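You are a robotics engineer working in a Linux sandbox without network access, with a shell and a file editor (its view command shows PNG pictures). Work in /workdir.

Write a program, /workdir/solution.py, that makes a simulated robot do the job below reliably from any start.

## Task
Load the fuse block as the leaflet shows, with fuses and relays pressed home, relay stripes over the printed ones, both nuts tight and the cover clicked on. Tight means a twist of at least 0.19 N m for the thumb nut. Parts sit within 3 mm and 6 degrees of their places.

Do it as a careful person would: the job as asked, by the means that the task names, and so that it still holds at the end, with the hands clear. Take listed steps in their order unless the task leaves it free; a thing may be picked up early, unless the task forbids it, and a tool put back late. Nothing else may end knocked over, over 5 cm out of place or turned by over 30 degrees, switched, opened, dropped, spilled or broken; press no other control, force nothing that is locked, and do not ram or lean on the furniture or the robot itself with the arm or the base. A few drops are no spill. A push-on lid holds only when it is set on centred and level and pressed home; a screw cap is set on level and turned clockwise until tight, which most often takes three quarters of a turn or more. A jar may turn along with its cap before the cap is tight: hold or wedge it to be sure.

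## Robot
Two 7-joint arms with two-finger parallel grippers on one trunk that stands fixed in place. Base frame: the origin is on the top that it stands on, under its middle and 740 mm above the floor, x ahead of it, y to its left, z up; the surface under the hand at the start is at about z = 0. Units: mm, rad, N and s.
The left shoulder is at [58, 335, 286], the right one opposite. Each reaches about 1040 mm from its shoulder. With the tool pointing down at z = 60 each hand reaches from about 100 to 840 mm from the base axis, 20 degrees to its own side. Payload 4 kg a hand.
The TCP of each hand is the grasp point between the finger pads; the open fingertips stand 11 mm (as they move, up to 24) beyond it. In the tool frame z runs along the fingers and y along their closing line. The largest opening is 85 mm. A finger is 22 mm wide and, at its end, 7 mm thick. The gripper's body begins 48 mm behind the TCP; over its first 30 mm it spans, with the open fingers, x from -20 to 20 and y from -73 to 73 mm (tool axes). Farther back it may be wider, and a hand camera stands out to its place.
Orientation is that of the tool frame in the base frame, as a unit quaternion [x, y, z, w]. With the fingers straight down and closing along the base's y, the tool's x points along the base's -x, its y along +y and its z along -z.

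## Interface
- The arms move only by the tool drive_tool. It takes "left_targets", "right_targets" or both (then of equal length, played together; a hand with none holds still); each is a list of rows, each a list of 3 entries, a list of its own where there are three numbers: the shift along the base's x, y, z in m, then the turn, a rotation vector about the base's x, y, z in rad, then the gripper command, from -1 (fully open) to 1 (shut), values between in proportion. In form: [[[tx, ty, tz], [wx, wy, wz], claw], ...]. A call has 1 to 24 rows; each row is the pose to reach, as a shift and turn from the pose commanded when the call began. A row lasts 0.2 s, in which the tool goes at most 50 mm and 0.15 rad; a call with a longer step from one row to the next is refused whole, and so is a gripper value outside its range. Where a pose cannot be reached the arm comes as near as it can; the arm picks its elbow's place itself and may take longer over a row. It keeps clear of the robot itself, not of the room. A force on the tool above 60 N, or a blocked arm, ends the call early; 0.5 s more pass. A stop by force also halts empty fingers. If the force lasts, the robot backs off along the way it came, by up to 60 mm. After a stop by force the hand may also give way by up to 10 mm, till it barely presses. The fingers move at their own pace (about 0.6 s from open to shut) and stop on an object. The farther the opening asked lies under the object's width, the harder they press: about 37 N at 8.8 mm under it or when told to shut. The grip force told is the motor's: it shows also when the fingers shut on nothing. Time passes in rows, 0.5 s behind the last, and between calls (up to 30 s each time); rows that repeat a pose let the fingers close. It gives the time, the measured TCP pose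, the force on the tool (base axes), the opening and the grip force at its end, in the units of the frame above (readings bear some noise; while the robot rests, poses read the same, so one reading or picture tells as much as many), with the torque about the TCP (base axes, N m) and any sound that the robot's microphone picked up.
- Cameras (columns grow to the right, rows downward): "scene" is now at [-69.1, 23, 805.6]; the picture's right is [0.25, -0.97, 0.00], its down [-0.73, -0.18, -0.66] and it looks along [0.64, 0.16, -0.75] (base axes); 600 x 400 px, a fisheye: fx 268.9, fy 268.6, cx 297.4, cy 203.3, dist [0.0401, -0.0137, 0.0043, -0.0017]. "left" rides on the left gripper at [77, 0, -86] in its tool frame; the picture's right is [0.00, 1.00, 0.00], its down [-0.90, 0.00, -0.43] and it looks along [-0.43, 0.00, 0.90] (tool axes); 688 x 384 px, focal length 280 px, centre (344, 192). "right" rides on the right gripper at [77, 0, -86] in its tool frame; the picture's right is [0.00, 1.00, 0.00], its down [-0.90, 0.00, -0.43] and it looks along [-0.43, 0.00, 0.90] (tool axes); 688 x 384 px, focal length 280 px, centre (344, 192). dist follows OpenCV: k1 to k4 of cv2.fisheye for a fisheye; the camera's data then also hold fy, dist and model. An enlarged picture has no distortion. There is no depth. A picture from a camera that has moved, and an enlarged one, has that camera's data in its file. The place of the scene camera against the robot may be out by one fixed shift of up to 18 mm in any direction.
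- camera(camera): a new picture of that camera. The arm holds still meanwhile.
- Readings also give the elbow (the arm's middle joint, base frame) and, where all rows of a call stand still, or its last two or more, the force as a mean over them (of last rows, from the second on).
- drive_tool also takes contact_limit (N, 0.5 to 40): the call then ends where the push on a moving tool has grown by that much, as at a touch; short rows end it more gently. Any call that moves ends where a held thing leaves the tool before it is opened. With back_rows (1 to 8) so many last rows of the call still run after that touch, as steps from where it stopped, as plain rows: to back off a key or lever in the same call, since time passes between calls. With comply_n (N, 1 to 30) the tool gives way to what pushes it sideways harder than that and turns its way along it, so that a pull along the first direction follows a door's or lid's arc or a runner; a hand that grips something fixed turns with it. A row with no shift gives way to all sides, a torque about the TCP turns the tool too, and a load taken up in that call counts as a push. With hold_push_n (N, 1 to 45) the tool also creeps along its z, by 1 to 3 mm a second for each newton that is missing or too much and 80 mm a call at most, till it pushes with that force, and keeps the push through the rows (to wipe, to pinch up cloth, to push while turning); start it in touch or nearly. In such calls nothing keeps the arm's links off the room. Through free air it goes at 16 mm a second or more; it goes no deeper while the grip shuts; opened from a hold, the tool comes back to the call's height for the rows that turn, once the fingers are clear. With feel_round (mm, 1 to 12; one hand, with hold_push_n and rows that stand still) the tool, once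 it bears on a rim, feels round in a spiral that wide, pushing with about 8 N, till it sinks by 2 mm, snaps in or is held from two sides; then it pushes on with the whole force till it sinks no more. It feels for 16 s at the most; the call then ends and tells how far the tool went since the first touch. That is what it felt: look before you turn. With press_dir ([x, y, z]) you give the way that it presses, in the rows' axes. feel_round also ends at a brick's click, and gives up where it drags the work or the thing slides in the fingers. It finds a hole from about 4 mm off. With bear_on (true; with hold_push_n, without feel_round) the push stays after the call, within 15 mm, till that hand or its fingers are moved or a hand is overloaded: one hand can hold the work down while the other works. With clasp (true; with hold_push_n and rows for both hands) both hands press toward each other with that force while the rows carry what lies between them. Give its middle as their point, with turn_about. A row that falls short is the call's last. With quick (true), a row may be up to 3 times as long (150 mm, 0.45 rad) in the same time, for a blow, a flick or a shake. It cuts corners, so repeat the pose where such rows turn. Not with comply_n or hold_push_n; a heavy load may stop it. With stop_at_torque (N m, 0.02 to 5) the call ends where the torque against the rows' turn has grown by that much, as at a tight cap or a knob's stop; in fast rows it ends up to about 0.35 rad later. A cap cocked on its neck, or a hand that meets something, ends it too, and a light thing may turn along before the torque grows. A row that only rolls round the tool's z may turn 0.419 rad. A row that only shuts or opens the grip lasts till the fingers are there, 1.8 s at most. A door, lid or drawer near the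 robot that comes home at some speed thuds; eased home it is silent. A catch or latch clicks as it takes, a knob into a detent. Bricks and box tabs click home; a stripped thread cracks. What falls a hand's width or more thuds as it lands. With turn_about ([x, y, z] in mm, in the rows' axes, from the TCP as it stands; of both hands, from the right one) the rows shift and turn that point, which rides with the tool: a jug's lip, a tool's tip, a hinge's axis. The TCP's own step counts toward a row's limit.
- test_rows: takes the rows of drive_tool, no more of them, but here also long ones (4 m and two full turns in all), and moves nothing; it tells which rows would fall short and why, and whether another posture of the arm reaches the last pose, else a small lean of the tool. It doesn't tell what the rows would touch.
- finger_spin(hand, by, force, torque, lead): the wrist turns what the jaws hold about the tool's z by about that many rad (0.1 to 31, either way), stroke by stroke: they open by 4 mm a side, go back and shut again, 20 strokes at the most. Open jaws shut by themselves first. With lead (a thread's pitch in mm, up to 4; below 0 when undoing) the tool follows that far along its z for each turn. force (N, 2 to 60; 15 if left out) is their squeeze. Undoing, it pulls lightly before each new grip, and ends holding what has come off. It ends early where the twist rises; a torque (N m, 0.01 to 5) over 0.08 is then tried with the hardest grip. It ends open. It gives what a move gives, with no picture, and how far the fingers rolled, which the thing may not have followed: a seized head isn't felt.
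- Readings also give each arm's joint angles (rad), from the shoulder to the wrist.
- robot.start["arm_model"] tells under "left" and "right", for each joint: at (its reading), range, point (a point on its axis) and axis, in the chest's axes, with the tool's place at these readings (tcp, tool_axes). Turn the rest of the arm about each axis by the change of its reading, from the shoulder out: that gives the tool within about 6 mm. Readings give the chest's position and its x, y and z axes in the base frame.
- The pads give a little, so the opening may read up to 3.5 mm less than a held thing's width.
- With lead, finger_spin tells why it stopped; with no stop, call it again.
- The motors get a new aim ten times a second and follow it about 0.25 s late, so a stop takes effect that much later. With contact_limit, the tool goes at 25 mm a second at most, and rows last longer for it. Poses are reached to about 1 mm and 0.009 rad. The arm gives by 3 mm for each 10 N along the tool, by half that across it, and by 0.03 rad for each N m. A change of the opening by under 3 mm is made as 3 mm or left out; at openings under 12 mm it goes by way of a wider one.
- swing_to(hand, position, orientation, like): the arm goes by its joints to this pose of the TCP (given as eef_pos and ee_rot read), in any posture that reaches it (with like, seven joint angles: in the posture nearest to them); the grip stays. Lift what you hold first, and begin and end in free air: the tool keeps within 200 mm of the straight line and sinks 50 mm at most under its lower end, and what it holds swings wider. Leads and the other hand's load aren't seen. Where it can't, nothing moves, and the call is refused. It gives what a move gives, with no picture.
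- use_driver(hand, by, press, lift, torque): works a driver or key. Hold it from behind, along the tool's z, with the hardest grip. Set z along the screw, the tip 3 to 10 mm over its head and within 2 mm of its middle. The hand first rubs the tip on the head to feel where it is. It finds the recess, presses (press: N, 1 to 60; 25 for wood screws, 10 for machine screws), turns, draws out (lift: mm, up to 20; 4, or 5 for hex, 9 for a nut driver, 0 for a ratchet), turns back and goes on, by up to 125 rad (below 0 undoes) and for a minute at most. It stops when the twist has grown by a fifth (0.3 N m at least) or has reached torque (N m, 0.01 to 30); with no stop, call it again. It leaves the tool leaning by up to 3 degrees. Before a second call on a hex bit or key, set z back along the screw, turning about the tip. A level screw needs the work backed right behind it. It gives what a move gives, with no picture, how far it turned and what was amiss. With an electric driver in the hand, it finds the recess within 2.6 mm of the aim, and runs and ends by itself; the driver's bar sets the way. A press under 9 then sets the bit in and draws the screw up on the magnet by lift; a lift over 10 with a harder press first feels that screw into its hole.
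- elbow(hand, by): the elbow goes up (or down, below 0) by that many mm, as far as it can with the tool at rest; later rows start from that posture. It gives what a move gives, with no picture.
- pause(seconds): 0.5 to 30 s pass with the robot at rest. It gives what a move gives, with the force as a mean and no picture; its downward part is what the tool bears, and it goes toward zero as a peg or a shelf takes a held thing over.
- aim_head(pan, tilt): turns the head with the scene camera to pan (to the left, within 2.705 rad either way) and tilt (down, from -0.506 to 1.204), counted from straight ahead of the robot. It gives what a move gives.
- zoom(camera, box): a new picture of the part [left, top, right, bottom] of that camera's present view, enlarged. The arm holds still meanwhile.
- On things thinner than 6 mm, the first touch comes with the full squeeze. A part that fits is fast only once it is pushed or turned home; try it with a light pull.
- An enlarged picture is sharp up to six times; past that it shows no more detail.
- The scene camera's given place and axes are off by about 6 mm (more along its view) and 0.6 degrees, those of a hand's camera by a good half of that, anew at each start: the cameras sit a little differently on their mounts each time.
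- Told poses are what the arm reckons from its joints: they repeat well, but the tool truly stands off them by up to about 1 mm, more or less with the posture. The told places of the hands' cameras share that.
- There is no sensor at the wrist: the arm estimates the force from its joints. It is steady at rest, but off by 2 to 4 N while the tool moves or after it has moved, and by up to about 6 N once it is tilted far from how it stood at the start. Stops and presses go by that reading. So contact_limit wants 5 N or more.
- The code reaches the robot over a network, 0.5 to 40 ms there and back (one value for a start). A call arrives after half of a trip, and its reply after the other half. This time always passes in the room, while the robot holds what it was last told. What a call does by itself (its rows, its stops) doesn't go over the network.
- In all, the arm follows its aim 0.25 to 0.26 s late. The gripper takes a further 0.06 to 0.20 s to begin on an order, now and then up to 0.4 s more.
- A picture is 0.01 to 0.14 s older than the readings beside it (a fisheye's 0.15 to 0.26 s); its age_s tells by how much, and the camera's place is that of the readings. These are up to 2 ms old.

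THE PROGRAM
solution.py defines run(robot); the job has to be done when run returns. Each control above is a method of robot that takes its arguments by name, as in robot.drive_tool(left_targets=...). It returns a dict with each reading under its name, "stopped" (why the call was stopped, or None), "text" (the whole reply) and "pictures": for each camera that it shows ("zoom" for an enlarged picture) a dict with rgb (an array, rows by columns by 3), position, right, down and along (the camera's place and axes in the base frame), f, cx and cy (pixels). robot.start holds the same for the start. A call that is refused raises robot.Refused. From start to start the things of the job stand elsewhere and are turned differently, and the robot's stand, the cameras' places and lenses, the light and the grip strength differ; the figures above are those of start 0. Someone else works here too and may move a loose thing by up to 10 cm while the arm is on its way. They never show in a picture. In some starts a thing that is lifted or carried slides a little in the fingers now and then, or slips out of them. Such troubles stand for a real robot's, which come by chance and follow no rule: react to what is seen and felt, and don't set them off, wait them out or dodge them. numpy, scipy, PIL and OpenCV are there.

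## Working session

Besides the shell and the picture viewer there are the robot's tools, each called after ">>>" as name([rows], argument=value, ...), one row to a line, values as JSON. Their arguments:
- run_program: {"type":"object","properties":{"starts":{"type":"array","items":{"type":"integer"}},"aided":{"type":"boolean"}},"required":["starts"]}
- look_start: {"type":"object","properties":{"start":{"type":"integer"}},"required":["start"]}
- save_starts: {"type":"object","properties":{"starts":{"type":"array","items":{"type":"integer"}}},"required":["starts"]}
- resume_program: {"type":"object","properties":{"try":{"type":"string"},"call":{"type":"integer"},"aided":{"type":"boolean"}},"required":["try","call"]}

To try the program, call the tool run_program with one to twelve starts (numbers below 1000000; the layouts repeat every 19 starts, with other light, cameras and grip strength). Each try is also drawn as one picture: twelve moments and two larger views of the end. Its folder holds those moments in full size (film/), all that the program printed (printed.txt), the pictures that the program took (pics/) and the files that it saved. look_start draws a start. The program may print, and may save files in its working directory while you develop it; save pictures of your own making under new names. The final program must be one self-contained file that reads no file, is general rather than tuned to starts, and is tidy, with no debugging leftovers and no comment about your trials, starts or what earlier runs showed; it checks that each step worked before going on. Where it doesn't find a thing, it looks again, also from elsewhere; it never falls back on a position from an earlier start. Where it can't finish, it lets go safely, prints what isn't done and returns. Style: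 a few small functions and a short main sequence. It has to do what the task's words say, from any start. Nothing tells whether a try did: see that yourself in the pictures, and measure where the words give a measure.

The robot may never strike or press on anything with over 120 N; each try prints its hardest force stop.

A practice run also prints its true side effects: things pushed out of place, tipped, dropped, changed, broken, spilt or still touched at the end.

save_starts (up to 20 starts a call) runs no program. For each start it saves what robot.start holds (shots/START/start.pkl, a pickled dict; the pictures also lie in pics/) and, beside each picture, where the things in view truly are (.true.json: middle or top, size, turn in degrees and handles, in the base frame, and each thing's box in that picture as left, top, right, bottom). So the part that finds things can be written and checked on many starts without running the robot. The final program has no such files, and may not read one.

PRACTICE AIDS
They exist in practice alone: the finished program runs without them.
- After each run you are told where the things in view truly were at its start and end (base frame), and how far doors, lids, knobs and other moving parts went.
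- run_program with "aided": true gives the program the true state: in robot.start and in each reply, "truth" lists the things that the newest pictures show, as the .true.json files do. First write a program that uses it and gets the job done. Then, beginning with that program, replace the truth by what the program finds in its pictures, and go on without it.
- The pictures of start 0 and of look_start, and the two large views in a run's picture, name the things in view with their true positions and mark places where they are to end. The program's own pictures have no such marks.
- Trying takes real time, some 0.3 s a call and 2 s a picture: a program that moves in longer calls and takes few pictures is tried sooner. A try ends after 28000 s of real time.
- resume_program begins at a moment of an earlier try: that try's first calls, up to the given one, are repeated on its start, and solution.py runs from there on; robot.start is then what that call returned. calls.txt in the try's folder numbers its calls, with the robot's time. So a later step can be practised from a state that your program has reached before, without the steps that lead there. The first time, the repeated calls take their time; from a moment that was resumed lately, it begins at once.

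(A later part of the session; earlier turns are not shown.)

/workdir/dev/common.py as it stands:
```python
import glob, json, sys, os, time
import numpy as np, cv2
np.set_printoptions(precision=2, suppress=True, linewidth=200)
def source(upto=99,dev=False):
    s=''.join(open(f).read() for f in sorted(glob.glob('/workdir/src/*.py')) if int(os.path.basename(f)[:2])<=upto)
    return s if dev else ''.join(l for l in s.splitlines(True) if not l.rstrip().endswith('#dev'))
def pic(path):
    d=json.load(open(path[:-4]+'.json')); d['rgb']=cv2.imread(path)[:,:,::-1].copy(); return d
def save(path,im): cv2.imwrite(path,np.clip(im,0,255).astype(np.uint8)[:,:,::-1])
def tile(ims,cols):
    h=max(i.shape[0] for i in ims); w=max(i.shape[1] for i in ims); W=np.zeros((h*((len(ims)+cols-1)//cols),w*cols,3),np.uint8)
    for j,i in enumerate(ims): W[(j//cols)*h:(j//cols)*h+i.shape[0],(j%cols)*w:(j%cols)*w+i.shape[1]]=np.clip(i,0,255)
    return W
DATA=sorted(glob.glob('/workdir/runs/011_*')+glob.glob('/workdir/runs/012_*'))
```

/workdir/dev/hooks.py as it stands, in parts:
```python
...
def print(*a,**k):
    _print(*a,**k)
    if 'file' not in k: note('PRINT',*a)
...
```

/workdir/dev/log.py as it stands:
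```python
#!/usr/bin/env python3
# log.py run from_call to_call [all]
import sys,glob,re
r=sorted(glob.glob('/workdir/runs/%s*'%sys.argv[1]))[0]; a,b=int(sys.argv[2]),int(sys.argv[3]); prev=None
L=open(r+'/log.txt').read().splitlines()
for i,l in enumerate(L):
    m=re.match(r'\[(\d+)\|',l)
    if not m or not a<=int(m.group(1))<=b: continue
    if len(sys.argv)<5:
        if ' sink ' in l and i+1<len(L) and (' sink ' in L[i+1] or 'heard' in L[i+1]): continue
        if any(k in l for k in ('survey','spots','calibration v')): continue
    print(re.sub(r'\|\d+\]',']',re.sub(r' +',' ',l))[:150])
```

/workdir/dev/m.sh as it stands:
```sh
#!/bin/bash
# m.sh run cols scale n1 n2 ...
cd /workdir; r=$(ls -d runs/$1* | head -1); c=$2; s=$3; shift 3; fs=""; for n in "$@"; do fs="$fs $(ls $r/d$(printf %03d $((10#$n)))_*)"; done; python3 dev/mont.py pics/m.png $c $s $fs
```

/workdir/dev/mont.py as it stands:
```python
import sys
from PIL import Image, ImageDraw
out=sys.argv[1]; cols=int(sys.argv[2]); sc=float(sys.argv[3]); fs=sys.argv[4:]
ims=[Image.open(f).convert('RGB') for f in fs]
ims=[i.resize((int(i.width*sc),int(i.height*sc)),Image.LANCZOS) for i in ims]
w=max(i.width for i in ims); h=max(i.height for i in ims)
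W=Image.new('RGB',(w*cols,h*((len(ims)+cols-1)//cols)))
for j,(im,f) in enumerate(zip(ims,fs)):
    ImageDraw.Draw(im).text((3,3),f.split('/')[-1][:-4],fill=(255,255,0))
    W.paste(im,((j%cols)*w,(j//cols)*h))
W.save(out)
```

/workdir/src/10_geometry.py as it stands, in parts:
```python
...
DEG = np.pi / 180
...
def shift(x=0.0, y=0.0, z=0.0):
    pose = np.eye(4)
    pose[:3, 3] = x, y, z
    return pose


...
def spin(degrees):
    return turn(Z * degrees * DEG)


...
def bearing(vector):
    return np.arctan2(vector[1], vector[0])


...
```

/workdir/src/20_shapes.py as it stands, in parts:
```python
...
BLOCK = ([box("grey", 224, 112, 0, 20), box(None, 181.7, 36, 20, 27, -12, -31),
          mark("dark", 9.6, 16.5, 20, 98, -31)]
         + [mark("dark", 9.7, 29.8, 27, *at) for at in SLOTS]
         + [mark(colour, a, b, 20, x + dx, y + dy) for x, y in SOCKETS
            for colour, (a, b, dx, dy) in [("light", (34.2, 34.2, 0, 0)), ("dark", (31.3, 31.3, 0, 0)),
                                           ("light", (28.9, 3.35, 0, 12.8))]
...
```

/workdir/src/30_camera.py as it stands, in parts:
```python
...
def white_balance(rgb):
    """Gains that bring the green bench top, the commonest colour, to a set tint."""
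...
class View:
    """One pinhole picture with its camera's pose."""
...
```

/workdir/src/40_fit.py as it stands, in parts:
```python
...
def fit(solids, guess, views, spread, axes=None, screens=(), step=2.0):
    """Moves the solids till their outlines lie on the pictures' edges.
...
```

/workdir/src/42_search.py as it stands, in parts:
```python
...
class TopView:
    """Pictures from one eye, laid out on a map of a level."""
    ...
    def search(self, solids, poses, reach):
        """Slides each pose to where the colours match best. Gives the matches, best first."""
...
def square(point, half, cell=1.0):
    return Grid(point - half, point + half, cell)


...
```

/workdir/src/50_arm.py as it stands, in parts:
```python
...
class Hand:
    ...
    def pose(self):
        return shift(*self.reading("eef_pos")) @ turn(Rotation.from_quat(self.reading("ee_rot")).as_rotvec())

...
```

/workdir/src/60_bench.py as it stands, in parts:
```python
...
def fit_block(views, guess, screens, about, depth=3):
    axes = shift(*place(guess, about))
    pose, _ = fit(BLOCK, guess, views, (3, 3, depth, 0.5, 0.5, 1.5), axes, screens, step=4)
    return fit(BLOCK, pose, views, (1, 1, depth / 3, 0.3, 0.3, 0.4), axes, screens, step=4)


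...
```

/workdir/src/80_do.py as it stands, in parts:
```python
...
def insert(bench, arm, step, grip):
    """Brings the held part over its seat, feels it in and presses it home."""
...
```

>>> run_program(starts=[1,3,6])

```text
start 1: the program ran to its end; ended at 16 s after 10 calls; force stops 0; side effects: none; picture: runs/027_start1/film.png
truly, at the start (base frame, mm): fuse block middle [323.0, -55.0, 23.0], turned -88.0 degrees; main fuse link middle [346.0, -286.0, 8.0], turned -161.0 degrees; fuse puller middle [474.0, -247.0, 19.0], turned 60.0 degrees; yellow fuse middle [254.0, 303.0, 5.0], turned 122.0 degrees; red fuse middle [122.0, 162.0, 5.0], turned 165.0 degrees; green fuse middle [185.0, 1.0, 5.0], turned -8.0 degrees; blue fuse middle [495.0, 240.0, 5.0], turned -37.0 degrees; yellow fuse middle [179.0, 59.0, 5.0], turned -162.0 degrees; orange fuse middle [450.0, 305.0, 5.0], turned 56.0 degrees; green fuse middle [480.0, 178.0, 5.0], turned 104.0 degrees; red fuse middle [106.0, 29.0, 5.0], turned -168.0 degrees; blue fuse middle [326.0, 307.0, 5.0], turned -112.0 degrees; relay middle [265.0, -280.0, 14.0], turned 58.0 degrees; relay middle [171.0, -345.0, 14.0], turned 159.0 degrees; relay middle [342.0, -383.0, 14.0], turned 22.0 degrees; thumb nut middle [491.0, -111.0, 7.0], turned 77.0 degrees
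truly, at the end (base frame, mm): fuse block middle [323.0, -55.0, 23.0], turned -88.0 degrees; main fuse link middle [346.0, -286.0, 8.0], turned -161.0 degrees; fuse puller middle [474.0, -247.0, 19.0], turned 60.0 degrees; yellow fuse middle [254.0, 303.0, 5.0], turned 122.0 degrees; red fuse middle [122.0, 162.0, 5.0], turned 165.0 degrees; green fuse middle [185.0, 1.0, 5.0], turned -8.0 degrees; blue fuse middle [495.0, 240.0, 5.0], turned -37.0 degrees; yellow fuse middle [179.0, 59.0, 5.0], turned -162.0 degrees; orange fuse middle [450.0, 305.0, 5.0], turned 56.0 degrees; green fuse middle [480.0, 178.0, 5.0], turned 104.0 degrees; red fuse middle [106.0, 29.0, 5.0], turned -168.0 degrees; blue fuse middle [326.0, 307.0, 5.0], turned -112.0 degrees; relay middle [265.0, -280.0, 14.0], turned 58.0 degrees; relay middle [171.0, -345.0, 14.0], turned 159.0 degrees; relay middle [342.0, -383.0, 14.0], turned 22.0 degrees; thumb nut middle [491.0, -111.0, 7.0], turned 77.0 degrees
Not done: yellow fuse 1, red fuse 2, green fuse 3, blue fuse 4, yellow fuse 5, orange fuse 6, green fuse 7, red fuse 8, blue fuse 9, relay 1, relay 2, relay 3, main link, nut 1, nut 2, fuse puller, cover

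start 3: the program ran to its end; ended at 16 s after 10 calls; force stops 0; side effects: none; picture: runs/027_start3/film.png
truly, at the start (base frame, mm): fuse block middle [250.0, -9.0, 23.0], turned 88.0 degrees; main fuse link middle [270.0, -248.0, 8.0], turned 69.0 degrees; fuse puller middle [193.0, -250.0, 19.0], turned -54.0 degrees; yellow fuse middle [207.0, 237.0, 5.0], turned -105.0 degrees; red fuse middle [147.0, 115.0, 5.0], turned -101.0 degrees; green fuse middle [429.0, 335.0, 5.0], turned -9.0 degrees; blue fuse middle [365.0, -6.0, 5.0], turned 11.0 degrees; yellow fuse middle [300.0, 145.0, 5.0], turned 159.0 degrees; orange fuse middle [491.0, 122.0, 5.0], turned 9.0 degrees; green fuse middle [383.0, 104.0, 5.0], turned -84.0 degrees; red fuse middle [308.0, 366.0, 5.0], turned 92.0 degrees; blue fuse middle [488.0, 190.0, 5.0], turned -155.0 degrees; relay middle [383.0, -346.0, 14.0], turned -96.0 degrees; relay middle [268.0, -344.0, 14.0], turned -85.0 degrees; relay middle [461.0, -211.0, 14.0], turned 159.0 degrees; thumb nut middle [140.0, -224.0, 7.0], turned 99.0 degrees
truly, at the end (base frame, mm): fuse block middle [250.0, -9.0, 23.0], turned 88.0 degrees; main fuse link middle [270.0, -248.0, 8.0], turned 69.0 degrees; fuse puller middle [193.0, -250.0, 19.0], turned -54.0 degrees; yellow fuse middle [207.0, 237.0, 5.0], turned -105.0 degrees; red fuse middle [147.0, 115.0, 5.0], turned -101.0 degrees; green fuse middle [429.0, 335.0, 5.0], turned -9.0 degrees; blue fuse middle [365.0, -6.0, 5.0], turned 11.0 degrees; yellow fuse middle [300.0, 145.0, 5.0], turned 159.0 degrees; orange fuse middle [491.0, 122.0, 5.0], turned 9.0 degrees; green fuse middle [383.0, 104.0, 5.0], turned -84.0 degrees; red fuse middle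 [308.0, 366.0, 5.0], turned 92.0 degrees; blue fuse middle [488.0, 190.0, 5.0], turned -155.0 degrees; relay middle [383.0, -346.0, 14.0], turned -96.0 degrees; relay middle [268.0, -344.0, 14.0], turned -85.0 degrees; relay middle [461.0, -211.0, 14.0], turned 159.0 degrees; thumb nut middle [140.0, -224.0, 7.0], turned 99.0 degrees
Not done: yellow fuse 1, red fuse 2, green fuse 3, blue fuse 4, yellow fuse 5, orange fuse 6, green fuse 7, red fuse 8, blue fuse 9, relay 1, relay 2, relay 3, main link, nut 1, nut 2, fuse puller, cover

start 6: the program ran to its end; ended at 2681 s after 1247 calls; force stops 0; side effects: none; picture: runs/027_start6/film.png
truly, at the start (base frame, mm): fuse block middle [339.0, 10.0, 23.0], turned -94.0 degrees; main fuse link middle [392.0, -259.0, 8.0], turned 5.0 degrees; fuse puller middle [465.0, -334.0, 19.0], turned -19.0 degrees; yellow fuse middle [138.0, 8.0, 5.0], turned 84.0 degrees; red fuse middle [360.0, 330.0, 5.0], turned 77.0 degrees; green fuse middle [190.0, 25.0, 5.0], turned -171.0 degrees; blue fuse middle [251.0, 318.0, 5.0], turned 172.0 degrees; yellow fuse middle [489.0, 309.0, 5.0], turned 45.0 degrees; orange fuse middle [123.0, 134.0, 5.0], turned -30.0 degrees; green fuse middle [285.0, 159.0, 5.0], turned -37.0 degrees; red fuse middle [474.0, 212.0, 5.0], turned -11.0 degrees; blue fuse middle [206.0, 133.0, 5.0], turned 60.0 degrees; relay middle [226.0, -247.0, 14.0], turned -152.0 degrees; relay middle [160.0, -216.0, 14.0], turned -48.0 degrees; relay middle [265.0, -313.0, 14.0], turned 88.0 degrees; thumb nut middle [487.0, -214.0, 7.0], turned 116.0 degrees
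truly, at the end (base frame, mm): fuse block middle [177.0, 16.0, 30.0], turned -92.0 degrees; main fuse link middle [392.0, -259.0, 8.0], turned 5.0 degrees; fuse puller middle [465.0, -334.0, 19.0], turned -19.0 degrees; yellow fuse middle [146.0, 29.0, 33.0], turned -92.0 degrees; red fuse middle [144.0, -30.0, 37.0], turned -92.0 degrees; green fuse middle [191.0, 16.0, 32.0], turned 88.0 degrees; blue fuse middle [143.0, -50.0, 38.0], turned 88.0 degrees; yellow fuse middle [150.0, 109.0, 27.0], turned -92.0 degrees; orange fuse middle [146.0, 10.0, 34.0], turned 88.0 degrees; green fuse middle [148.0, 69.0, 30.0], turned 88.0 degrees; red fuse middle [149.0, 89.0, 29.0], turned -92.0 degrees; relay middle [201.0, 103.0, 40.0], turned -94.0 degrees; relay middle [160.0, -216.0, 14.0], turned -48.0 degrees; relay middle [265.0, -313.0, 14.0], turned 88.0 degrees; thumb nut middle [487.0, -214.0, 7.0], turned 116.0 degrees; fuse cover middle [471.0, 64.0, 15.0], turned 89.0 degrees
red fuse 2 the part is not home
green fuse 3 the block is no longer there
green fuse 3 the part is not home
green fuse 3 the part is not in its seat
orange fuse 6 the block is no longer there
orange fuse 6 stopped (left hand): the held thing left the tool; the commanded pose 
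green fuse 7 no such part is within reach
green fuse 7 no such part is within reach
green fuse 7 no such part is within reach
green fuse 7 no such part is within reach
blue fuse 9 no clear way
blue fuse 9 no clear way
relay 1 the block is no longer there
relay 1 the block is not in sight
relay 1 the block is not in sight
relay 1 the block is not in sight
relay 2 the block is not in sight
relay 2 the block is not in sight
relay 2 the block is not in sight
relay 2 the block is not in sight
relay 3 the block is not in sight
relay 3 the block is not in sight
relay 3 the block is not in sight
relay 3 the block is not in sight
main link the block is not in sight
main link the block is not in sight
main link the block is not in sight
main link the block is not in sight
nut 1 the block is not in sight
nut 1 the block is not in sight
nut 1 the block is not in sight
nut 1 the block is not in sight
nut 2 the block is not in sight
nut 2 the block is not in sight
nut 2 the block is not in sight
nut 2 the block is not in sight
fuse puller the block is not in sight
fuse puller the block is not in sight
fuse puller the block is not in sight
fuse puller the block is not in sight
cover the block is not in sight
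cover the block is not in sight
cover the block is not in sight
cover the block is not in sight
Not done: green fuse 3, green fuse 7, relay 1, relay 2, relay 3, main link, nut 1, nut 2, fuse puller, cover
```

```bash
cd /workdir; nproc; ls runs | tail -3
```

```text
2
027_start1
027_start3
027_start6
```

```bash
cd /workdir; cat runs/027_start1/log.txt | cut -c1-200 | head -5; cat runs/027_start1/calls.txt; python3 dev/log.py 027_start6 0 520 | grep -v examine | cut -c1-135 | head -90
```

```text
[10|16] PRINT Not done: yellow fuse 1, red fuse 2, green fuse 3, blue fuse 4, yellow fuse 5, orange fuse 6, green fuse 7, red fuse 8, blue fuse 9, relay 1, relay 2, relay 3, main link, nut 1, nut 2, f
1 1.4 s aim_head
2 1.4 s camera
3 6.1 s swing_to
4 6.8 s drive_tool
5 11.1 s swing_to
6 11.8 s drive_tool
7 11.8 s zoom
8 11.8 s zoom
9 14.8 s drive_tool
10 15.9 s drive_tool
[8] wall 708.5
[40] calibrated [array([337.74, 9.69, 0. ]), array([340.38, 10.31, 0. ])] [ 1.83 10.07 -9.36]
[42] wall 708.5
[46] PLAN yellow fuse 1 left w 30.0 m 6 z [-0.03 -0.26 -0.97] landing (array([118., -88., 5.]), array([1., 0., 0.]))
[53] pick d004 q 0.88 at [136.6 1.4 4.6] up [1. 0. 0.]
[69] wall 708.5
[72] PLAN yellow fuse 1 left w 30.0 m 6 z [-0. 0. -1.] landing None
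[75] pick d007 q 0.81 at [483.8 303.7 4.8] up [1. 0. 0.]
[87] in hand d008 q 0.82 at [441.7 362.2 135.4] up [0. 0. 1.] [-2. -1.6 -1.6 -0.2 1. -0.2]
[98] block d009 q 0.91 [-0.5 1.1 -0. -0.1 0. -0. ]
[98] in hand d010 q 0.85 at [316.1 101.8 81.7] up [0. 0. 1.] [ 2.3 1.6 0.2 0. -0. -0. ]
[101] call right drive_tool stopped in row 13 (right hand): CONTACT
[101] touch [ 0.45 -0.24 5.59] [1.5 1.8 0.5]
[102] call right drive_tool the right tool went since the first touch: [-2.5, -6.1, -3.5]
[102] felt [-1.75 -6.04 1.09] [-0.1 -0.1 9.6]
[103] call right drive_tool the right tool went since the first touch: [0.2, 0.7, -4.1] | heard: snap | stopped in row 3 (right hand): 
[103] pressed [-1.75 -5.24 -3.01] [ 1.4 -0.9 -0.3]
[106] block d011 q 0.93 [ 5.9 -3.2 0. 0. -0.1 -0.8]
[106] seated d012 q 0.83 at [314. 99.3 32.5] up [0. 0. 1.] [-0. 0. -0.7 -0. 0. 0. ]
[112] wall 708.5
[115] PLAN red fuse 2 left w 30.0 m 6 z [ 0. -0. -1.] landing None
[118] pick d015 q 0.83 at [466.5 212.7 4.6] up [1. 0. 0.]
[131] in hand d016 q 0.73 at [531.8 300.8 136.4] up [0. 0. 1.] [-2.3 -1.7 0.7 -0.2 1. -0.2]
[142] block d017 q 0.95 [-0.4 1.6 0.2 0.1 -0.1 -0.1]
[142] in hand d018 q 0.78 at [312. 77. 80.8] up [0. 0. 1.] [ 2.1 1.2 0.1 -0.4 0.3 -0.1]
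[145] call right drive_tool stopped in row 14 (right hand): CONTACT
[145] touch [ 0.12 -0.02 5.23] [1.1 1.4 2.3]
[146] call right drive_tool the right tool went since the first touch: [-2.2, -0.9, -2.9]
[146] felt [-1.88 -0.92 2.23] [ 1. -0.9 5.6]
[147] call right drive_tool the right tool went since the first touch: [-0.2, -0.5, -0.5]
[147] pressed [-2.08 -1.42 1.73] [1.8 3.2 6.4]
[148] call right drive_tool the right tool went since the first touch: [0.0, -0.3, -0.3]
[148] pressed [-2.18 -1.82 1.63] [4.5 2. 7.1]
[151] block d019 q 0.95 [ 1.9 -2.2 -0. 0. -0. -0.5]
[151] seated d020 q 0.78 at [310.5 77.9 37.6] up [0. 0. 1.] [ 0. -0. 4.4 0. 0. -0. ]
[151] PRINT red fuse 2 the part is not home
[159] wall 708.5
[162] PLAN red fuse 2 left w 30.0 m 6 z [-0. 0. -1.] landing None
[165] pick d023 q 0.82 at [357.9 323.7 4.8] up [1. 0. 0.]
[177] in hand d024 q 0.73 at [321.6 391.6 135.8] up [0. 0. 1.] [-1.8 -1.6 -0.7 -0.1 0.4 -0.2]
[188] block d025 q 0.92 [-0.5 1.5 0.3 0.1 -0.3 -0. ]
[188] in hand d026 q 0.9 at [310.3 75.3 80.8] up [0. 0. 1.] [ 1.4 1.6 -0. -0.4 0.3 -0.1]
[190] call right drive_tool heard: snap
[191] call right drive_tool stopped in row 3 (right hand): CONTACT
[191] touch [ 0.92 1.71 33.62] [0.4 0.8 1.9]
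[191] in hand d027 q 0.76 at [309.1 70.7 74.8] up [0. 0. 1.] [ 4.2 -0.6 0. 0. 2.4 0.1]
[194] call right drive_tool stopped in row 8 (right hand): CONTACT
[194] touch [-1.11 -1.28 27.63] [ 0.5 0.4 -0.3]
[195] call right drive_tool the right tool went since the first touch: [-0.2, 0.0, -0.5]
[195] felt [-1.31 -0.88 27.13] [-1.2 -0.8 8.1]
[198] block d028 q 0.92 [ 0. 0.3 0.2 0.1 -0. 0.1]
[198] in hand d029 q 0.65 at [311. 75.7 78.6] up [0. 0. 1.] [ 3.5 0. 2.3 -0.1 -11.8 -0.1]
[201] call right drive_tool stopped in row 3 (right hand): CONTACT
[201] touch [-0.04 0.01 27.94] [0.9 2.2 1. ]
[201] in hand d030 q 0.67 at [309.6 70.8 73. ] up [0. 0. 1.] [ 3.4 -0.8 -0.6 -0.2 1.7 -0.1]
[204] call right drive_tool stopped in row 15 (right hand): CONTACT
[204] touch [ 0.11 -0.07 8.95] [2.3 2.4 0.3]
[205] call right drive_tool the right tool went since the first touch: [-3.8, 1.8, -4.9]
[205] felt [-3.69 2.43 3.75] [ 0.3 -4. 9.5]
[206] call right drive_tool the right tool went since the first touch: [-0.6, 0.6, -0.5]
[206] pressed [-4.39 3.03 3.25] [-0.9 3.7 7.8]
[207] call right drive_tool the right tool went since the first touch: [1.0, -1.2, -0.4]
[207] pressed [-3.29 1.63 2.85] [-2.4 4.5 8. ]
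[210] block d031 q 0.9 [ 5.6 -2. 0.5 0. -0.3 0.7]
[210] in hand d032 q 0.53 at [310.4 73.3 78. ] up [0. 0. 1.] [ 2.2 -0.5 -0.6 -0. -0.2 -0.2]
[213] call right drive_tool stopped in row 6 (right hand): CONTACT
[213] touch [ 0.46 -0.72 19.04] [-0.3 1. -1.2]
[213] in hand d033 q 0.62 at [309.1 69.2 71.5] up [0. 0. 1.] [ 3.9 -0.8 -0.6 -0.2 1.7 -0.1]
[216] call right drive_tool stopped in row 14 (right hand): CONTACT
[216] touch [-0.7 -0.35 -0.3 ] [-0.8 0.9 0.9]
[217] call right drive_tool the right tool went since the first touch: [-9.6, -0.6, -6.6]
[217] felt [-10.5 -0.35 -6.5 ] [-0.1 -3.3 7.6]
[218] call right drive_tool the right tool went since the first touch: [0.3, 0.1, -0.3]
[218] pressed [-10.2 -0.35 -6.8 ] [-4.2 1.9 6.8]
[219] call right drive_tool the right tool went since the first touch: [0.1, 0.1, -0.2]
[219] pressed [-10.2 -0.15 -7.5 ] [ 0.5 -0.9 5.3]
[222] block d034 q 0.93 [ 3.5 -6.4 0. -0.1 -0.1 0.1]
[222] seated d035 q 0.42 at [300.6 69.5 34.4] up [0. 0. 1.] [ 0. 0. 1.2 0. 0. -0. ]
[228] wall 708.5
[232] PLAN green fuse 3 left w 30.0 m 3 z [ 0. 0. -1.] landing None
[235] pick d038 q 0.79 at [279.2 161.5 4.7] up [1. 0. 0.]
[248] in hand d039 q 0.69 at [382. 361.3 136.4] up [0. 0. 1.] [-2.1 -1.8 -0.4 0.1 1.4 -0.1]
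[259] block d040 q 0.93 [-0.6 1.9 0.1 0. -0. -0. ]
[259] in hand d041 q 0.73 at [298.7 48.3 81.2] up [0. 0. 1.] [ 1.4 1.2 0.3 -0.4 0.8 0.1]
[262] call right drive_tool stopped in row 12 (right hand): CONTACT
[262] touch [-0.06 -0.58 6.8 ] [0. 0.8 0.9]
[263] call right drive_tool the right tool went since the first touch: [-9.3, 0.0, -2.4]
[263] felt [-8.76 -0.18 3. ] [ 3.5 -5.6 9.5]
[264] call right drive_tool the right tool went since the first touch: [0.1, -0.2, -0.6]
[264] pressed [-8.86 -0.38 2.4 ] [0.6 3. 4.9]
```

```bash
cd /workdir; cat > dev/t15.py <<'E'
import sys,pickle; sys.path.insert(0,'dev')
from common import *
exec(source(dev=True))
for r in ('027_start1','027_start3','027_start6'):
    fs=sorted(glob.glob(f'runs/{r}/pics/*zoom*.png'))[:2]; g=white_balance(pic(f'runs/{r}/pics/000_scene.png')['rgb']) if os.path.exists(f'runs/{r}/pics/000_scene.png') else None
    if g is None: g=white_balance(pic(sorted(glob.glob(f'runs/{r}/pics/*scene*.png'))[0])['rgb'])
    views=[View(pic(f),g) for f in fs]
    top=TopView(views,square(shift(320)[:3,3],560,2.),20); m=top.search(BLOCK,[shift(320)@spin(a) for a in range(0,360,5)],420)
    print(r,[(round(x.score),x.pose[:2,3],round(bearing(x.pose[:,0])/DEG)) for x in m[:4]]); p,q=fit_block(views,m[0].pose,[],np.zeros(3),8); print(p[:3,3],q,fit.halo)
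E
python3 dev/t15.py; python3 dev/log.py 027_start6 264 1000 | grep -E 'block|PRINT|PLAN|left the' | cut -c1-120 | head -50
```

```text
027_start1 [(7190, array([674., -64.]), -90), (7030, array([672., -64.]), -85), (6667, array([672., -66.]), -95), (6646, array([668., -62.]), -80)]
[672.9  -61.86  -0.78] 0.2637465051258155 0.3520189266354101
027_start3 [(7058, array([570., -10.]), -90), (7040, array([ 120., -420.]), -70), (7008, array([ 122., -420.]), -65), (6949, array([ 118., -420.]), -75)]
[570.15 -12.39   8.19] 0.3112807463952502 -0.3238074300816385
027_start6 [(7144, array([342.,   0.]), -95), (6370, array([590., 102.]), -90), (6356, array([600., 110.]), -85), (6259, array([344.,   0.]), 85)]
[337.23  -0.07   9.36] 0.8248888888888889 -0.13470459661312356
[268] block d042 q 0.28 [ 3. 0.4 -0.1 -0.1 -0.2 -0.9]
[268] PRINT green fuse 3 the block is no longer there
[287] PLAN green fuse 3 right w 34.3 m 6 z [-0. 0. -1.] landing (array([170., 201., 5.]), array([1., 0., 0.]))
[310] PLAN green fuse 3 right w 30.0 m 6 z [ 0. 0. -1.] landing None
[339] block d050 q 0.97 [ 0.6 -0.6 0.3 0.2 0.2 0.4]
[348] block d052 q 0.97 [-0.2 -0.3 -0.1 0.2 0.2 0.4]
[348] PRINT green fuse 3 the part is not home
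[360] PLAN green fuse 3 left w 30.0 m 6 z [-0. -0. -1.] landing None
[393] block d058 q 0.94 [-0.6 1.5 0.2 0. -0.1 -0. ]
[399] block d060 q 0.95 [-0.1 0.1 0.2 -0. -0. 0.1]
[399] PRINT green fuse 3 the part is not in its seat
[410] PLAN blue fuse 4 right w 30.0 m 6 z [ 0. 0. -1.] landing None
[438] block d066 q 0.97 [ 0.5 -0.6 0.3 0.1 0.2 0.4]
[447] block d068 q 0.97 [-1.6 -1.7 -0.1 0.2 0.1 -1.1]
[457] PLAN yellow fuse 5 left w 30.0 m 6 z [ 0. -0. -1.] landing None
[486] block d074 q 0.92 [-0.5 1.9 0. 0.1 -0.1 0. ]
[495] block d076 q 0.9 [ 3.8 -4.7 0.1 0. 0. -0.9]
[505] PLAN orange fuse 6 right w 34.3 m 6 z [-0. -0. -1.] landing (array([200., 119., 5.]), array([1., 0., 0.]))
[528] PLAN orange fuse 6 right w 30.0 m 6 z [-0. -0. -1.] landing None
[557] block d085 q 0.89 [ 0.7 -0.7 0.3 0.1 0.1 0.3]
[566] block d087 q 0.23 [-1. 3.4 4.3 0.1 -0.4 1.4]
[566] PRINT orange fuse 6 the block is no longer there
[584] PLAN orange fuse 6 left w 30.0 m 6 z [ 0. -0. -1.] landing None
[595] call left swing_to heard: thud | stopped (left hand): the held thing left the tool; the commanded pose is now the 
[595] PRINT orange fuse 6 stopped (left hand): the held thing left the tool; the commanded pose 
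[604] PLAN orange fuse 6 left w 30.0 m 6 z [ 0. 0. -1.] landing None
[633] block d095 q 0.93 [-0.5 2.1 0.1 0.2 -0.1 -0.1]
[641] block d097 q 0.94 [-0.3 -2.6 -0.1 0.1 0.1 0.1]
[698] PRINT green fuse 7 no such part is within reach
[757] PRINT green fuse 7 no such part is within reach
[815] PRINT green fuse 7 no such part is within reach
[874] PRINT green fuse 7 no such part is within reach
[884] PLAN red fuse 8 right w 30.0 m 6 z [-0. -0. -1.] landing None
[914] block d107 q 0.92 [ 0.5 -0.7 0.7 0.1 0.2 0.4]
[922] block d109 q 0.91 [ 2.1 0.2 -0.2 0.1 0.2 1.2]
[931] PLAN blue fuse 9 right w 34.3 m 6 z [-0. 0. -1.] landing (array([170., 269., 5.]), array([1., 0., 0.]))
[957] PLAN blue fuse 9 right w 30.0 m 6 z [ 0. -0. -1.] landing None
[964] PRINT blue fuse 9 no clear way
[982] PLAN blue fuse 9 right w 30.0 m 6 z [ 0. -0. -1.] landing None
[989] PRINT blue fuse 9 no clear way
```

```bash
cd /workdir; grep -E 'survey' runs/027_start6/log.txt | awk '{print $1,$3,$4,$5,$6,$7,$8,$9,$10}' | tr '\n' ' ' | cut -c1-1500; echo; python3 dev/log.py 027_start6 557 566 | cut -c1-140; dev/m.sh 027_start6 3 0.66 41 43 52 85 87 88
```

```text
[8|11] d001 [337.2 -0.1 0. -0. -0. -94.5] cpu [42|81] d002 [338.8 10. 0. -0. -0. -94.5] cpu [69|131] d005 [338.8 10. 0. -0. -0. -94.5] cpu [112|239] d013 [335. 4.6 0. -0. -0. -95.3] cpu [159|369] d021 [332.6 2.8 0. -0. -0. -95.8] cpu [228|595] d036 [323.6 -5. 0. -0. -0. -95. ] [283|735] d043 [312. -6.6 0. -0. -0. -95.7] cpu [306|788] d046 [312. -6.6 0. -0. -0. -95.7] cpu [356|923] d054 [311.6 -6.4 0. -0. -0. -95.3] cpu [406|1018] d062 [311.6 -6.4 0. -0. -0. -95.3] cpu [453|1137] d070 [310. -4.9 0. -0. -0. -96.3] cpu [501|1262] d078 [305.4 -8.5 0. -0. -0. -97.2] cpu [524|1306] d081 [305.2 -8.4 0. -0. -0. -97.2] cpu [580|1454] d088 [313. -5.2 0. -0. -0.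 -97.3] cpu [601|1502] d091 [312.9 -5.2 0. -0. -0. -97.3] cpu [647|1615] d099 [310.4 -4.4 0. -0. -0. -97.4] cpu [704|1704] d100 [310.1 -4.4 0. -0. -0. -97.4] cpu [763|1794] d101 [310.5 -4.4 0. -0. -0. -97.3] cpu [821|1884] d102 [310.3 -4.4 0. -0. -0. -97.4] cpu [880|1974] d103 [310.3 -4.4 0. -0. -0. -97.4] cpu [928|2086] d111 [310.3 -6.5 0. -0. -0. -96.2] cpu [953|2142] d114 [310.3 -6.5 0. -0. -0. -96.2] cpu [978|2197] d117 [310.3 -6.5 0. -0. -0. -96.2] cpu [1003|2253] d120 [310.2 -6.5 0. -0. -0. -96.2] cpu [1050|2379] d128 [308.7 -4.4 0. -0. -0. -93.9] cpu 

[557] block d085 q 0.89 [ 0.7 -0.7 0.3 0.1 0.1 0.3]
[557] in hand d086 q 0.76 at [272. -16.1 79.5] up [0. 0. 1.] [-4.6 1.2 -0.7 -0.2 1.4 0. ]
[560] call left drive_tool stopped in row 12 (left hand): CONTACT
[560] touch [0.09 0.12 8.26] [ 0.3 -2. -1.2]
[561] call left drive_tool the left tool went since the first touch: [6.5, 2.5, -3.5]
[561] felt [6.99 1.82 3.46] [-1.4 3. 10.2]
[562] call left drive_tool the left tool went since the first touch: [0.1, -0.3, -0.8]
[562] pressed [6.99 1.42 2.66] [-2.7 2.9 7.6]
[563] call left drive_tool the left tool went since the first touch: [0.2, -0.1, -0.3]
[563] pressed [7.19 1.32 2.36] [-5.9 1.3 11.3]
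[566] block d087 q 0.23 [-1. 3.4 4.3 0.1 -0.4 1.4]
[566] PRINT orange fuse 6 the block is no longer there
```

View /workdir/pics/m.png

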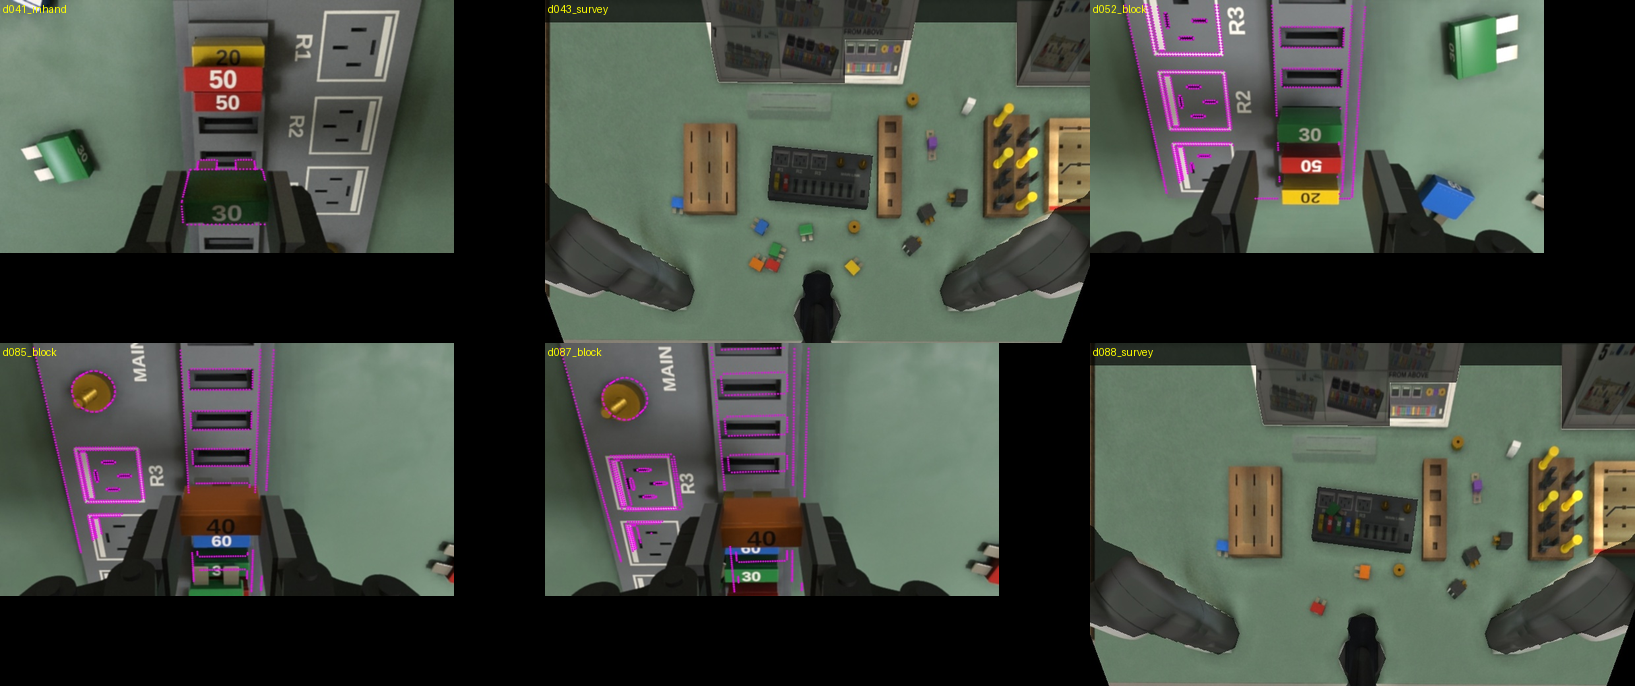

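```bash
cd /workdir; grep survey runs/027_start6/log.txt | tail -1; stat -c '%y %n' runs/027_start*/printed.txt runs/027_start*/solution.py | cut -c12-20,36-; ls runs/027_start6/pics/*.png | wc -l; python3 dev/log.py 027_start6 1003 1090 | grep -v examine | cut -c1-140 | tail -22
```

```text
[1050|2379] survey d128 [308.7  -4.4   0.   -0.   -0.  -93.9] cpu 49.82
17:05:30. runs/027_start1/printed.txt
17:05:30. runs/027_start3/printed.txt
17:25:46. runs/027_start6/printed.txt
17:05:20. runs/027_start1/solution.py
17:05:19. runs/027_start3/solution.py
17:05:19. runs/027_start6/solution.py
258
[1003] wall 708.5
[1007] PLAN blue fuse 9 right w 30.0 m 6 z [-0. -0. -1.] landing None
[1010] pick d122 q 0.81 at [171.1 144.2 4.7] up [1. 0. 0.]
[1021] in hand d123 q 0.85 at [288.2 378. 138.5] up [0. 0. 1.] [ 0.1 -2.1 1.3 0.4 1. 0.3]
[1035] block d124 q 0.9 [ 0.3 -0.8 0.5 0.3 0.3 0.4]
[1035] in hand d125 q 0.76 at [270.8 -72.4 80.4] up [0. 0. 1.] [-1.7 1.2 -0. 0.2 -0.6 -0. ]
[1038] call left drive_tool stopped in row 12 (left hand): CONTACT
[1038] touch [0.1 0.06 7.12] [-0.2 -0.7 -0.5]
[1039] call left drive_tool the left tool went since the first touch: [0.7, 0.8, -2.8]
[1039] felt [1.2 0.86 2.12] [-6.4 -7.3 10.8]
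[1040] call left drive_tool the left tool went since the first touch: [0.0, 0.2, -2.0]
[1040] pressed [1.4 0.86 0.02] [-2.4 -4.2 8.4]
[1041] call left drive_tool the left tool went since the first touch: [0.2, -0.7, -3.5] | heard: snap | stopped in row 3 (left hand): it san
[1041] pressed [ 1.3 -0.04 -3.48] [0.3 0.2 1.3]
[1044] block d126 q 0.94 [-1.9 -1.5 0.5 0.2 0.3 2.2]
[1044] seated d127 q 0.8 at [272.6 -70.8 32.2] up [0. 0. 1.] [ 0. 0. -1.1 -0. 0. 0. ]
[1050] wall 708.5
[1053] PLAN relay 1 left w 27.7 m 6 z [ 0. -0. -1.] landing None
[1059] pick d130 q 0.78 at [ 230.3 -245.7 13.6] up [1. 0. 0.]
[1065] swing refused
[1086] in hand d131 q 0.77 at [ 531.1 -302.6 139.2] up [1. 0. 0.] [-2.2 -1.2 2.4 0.2 -2.3 -0.2]
```

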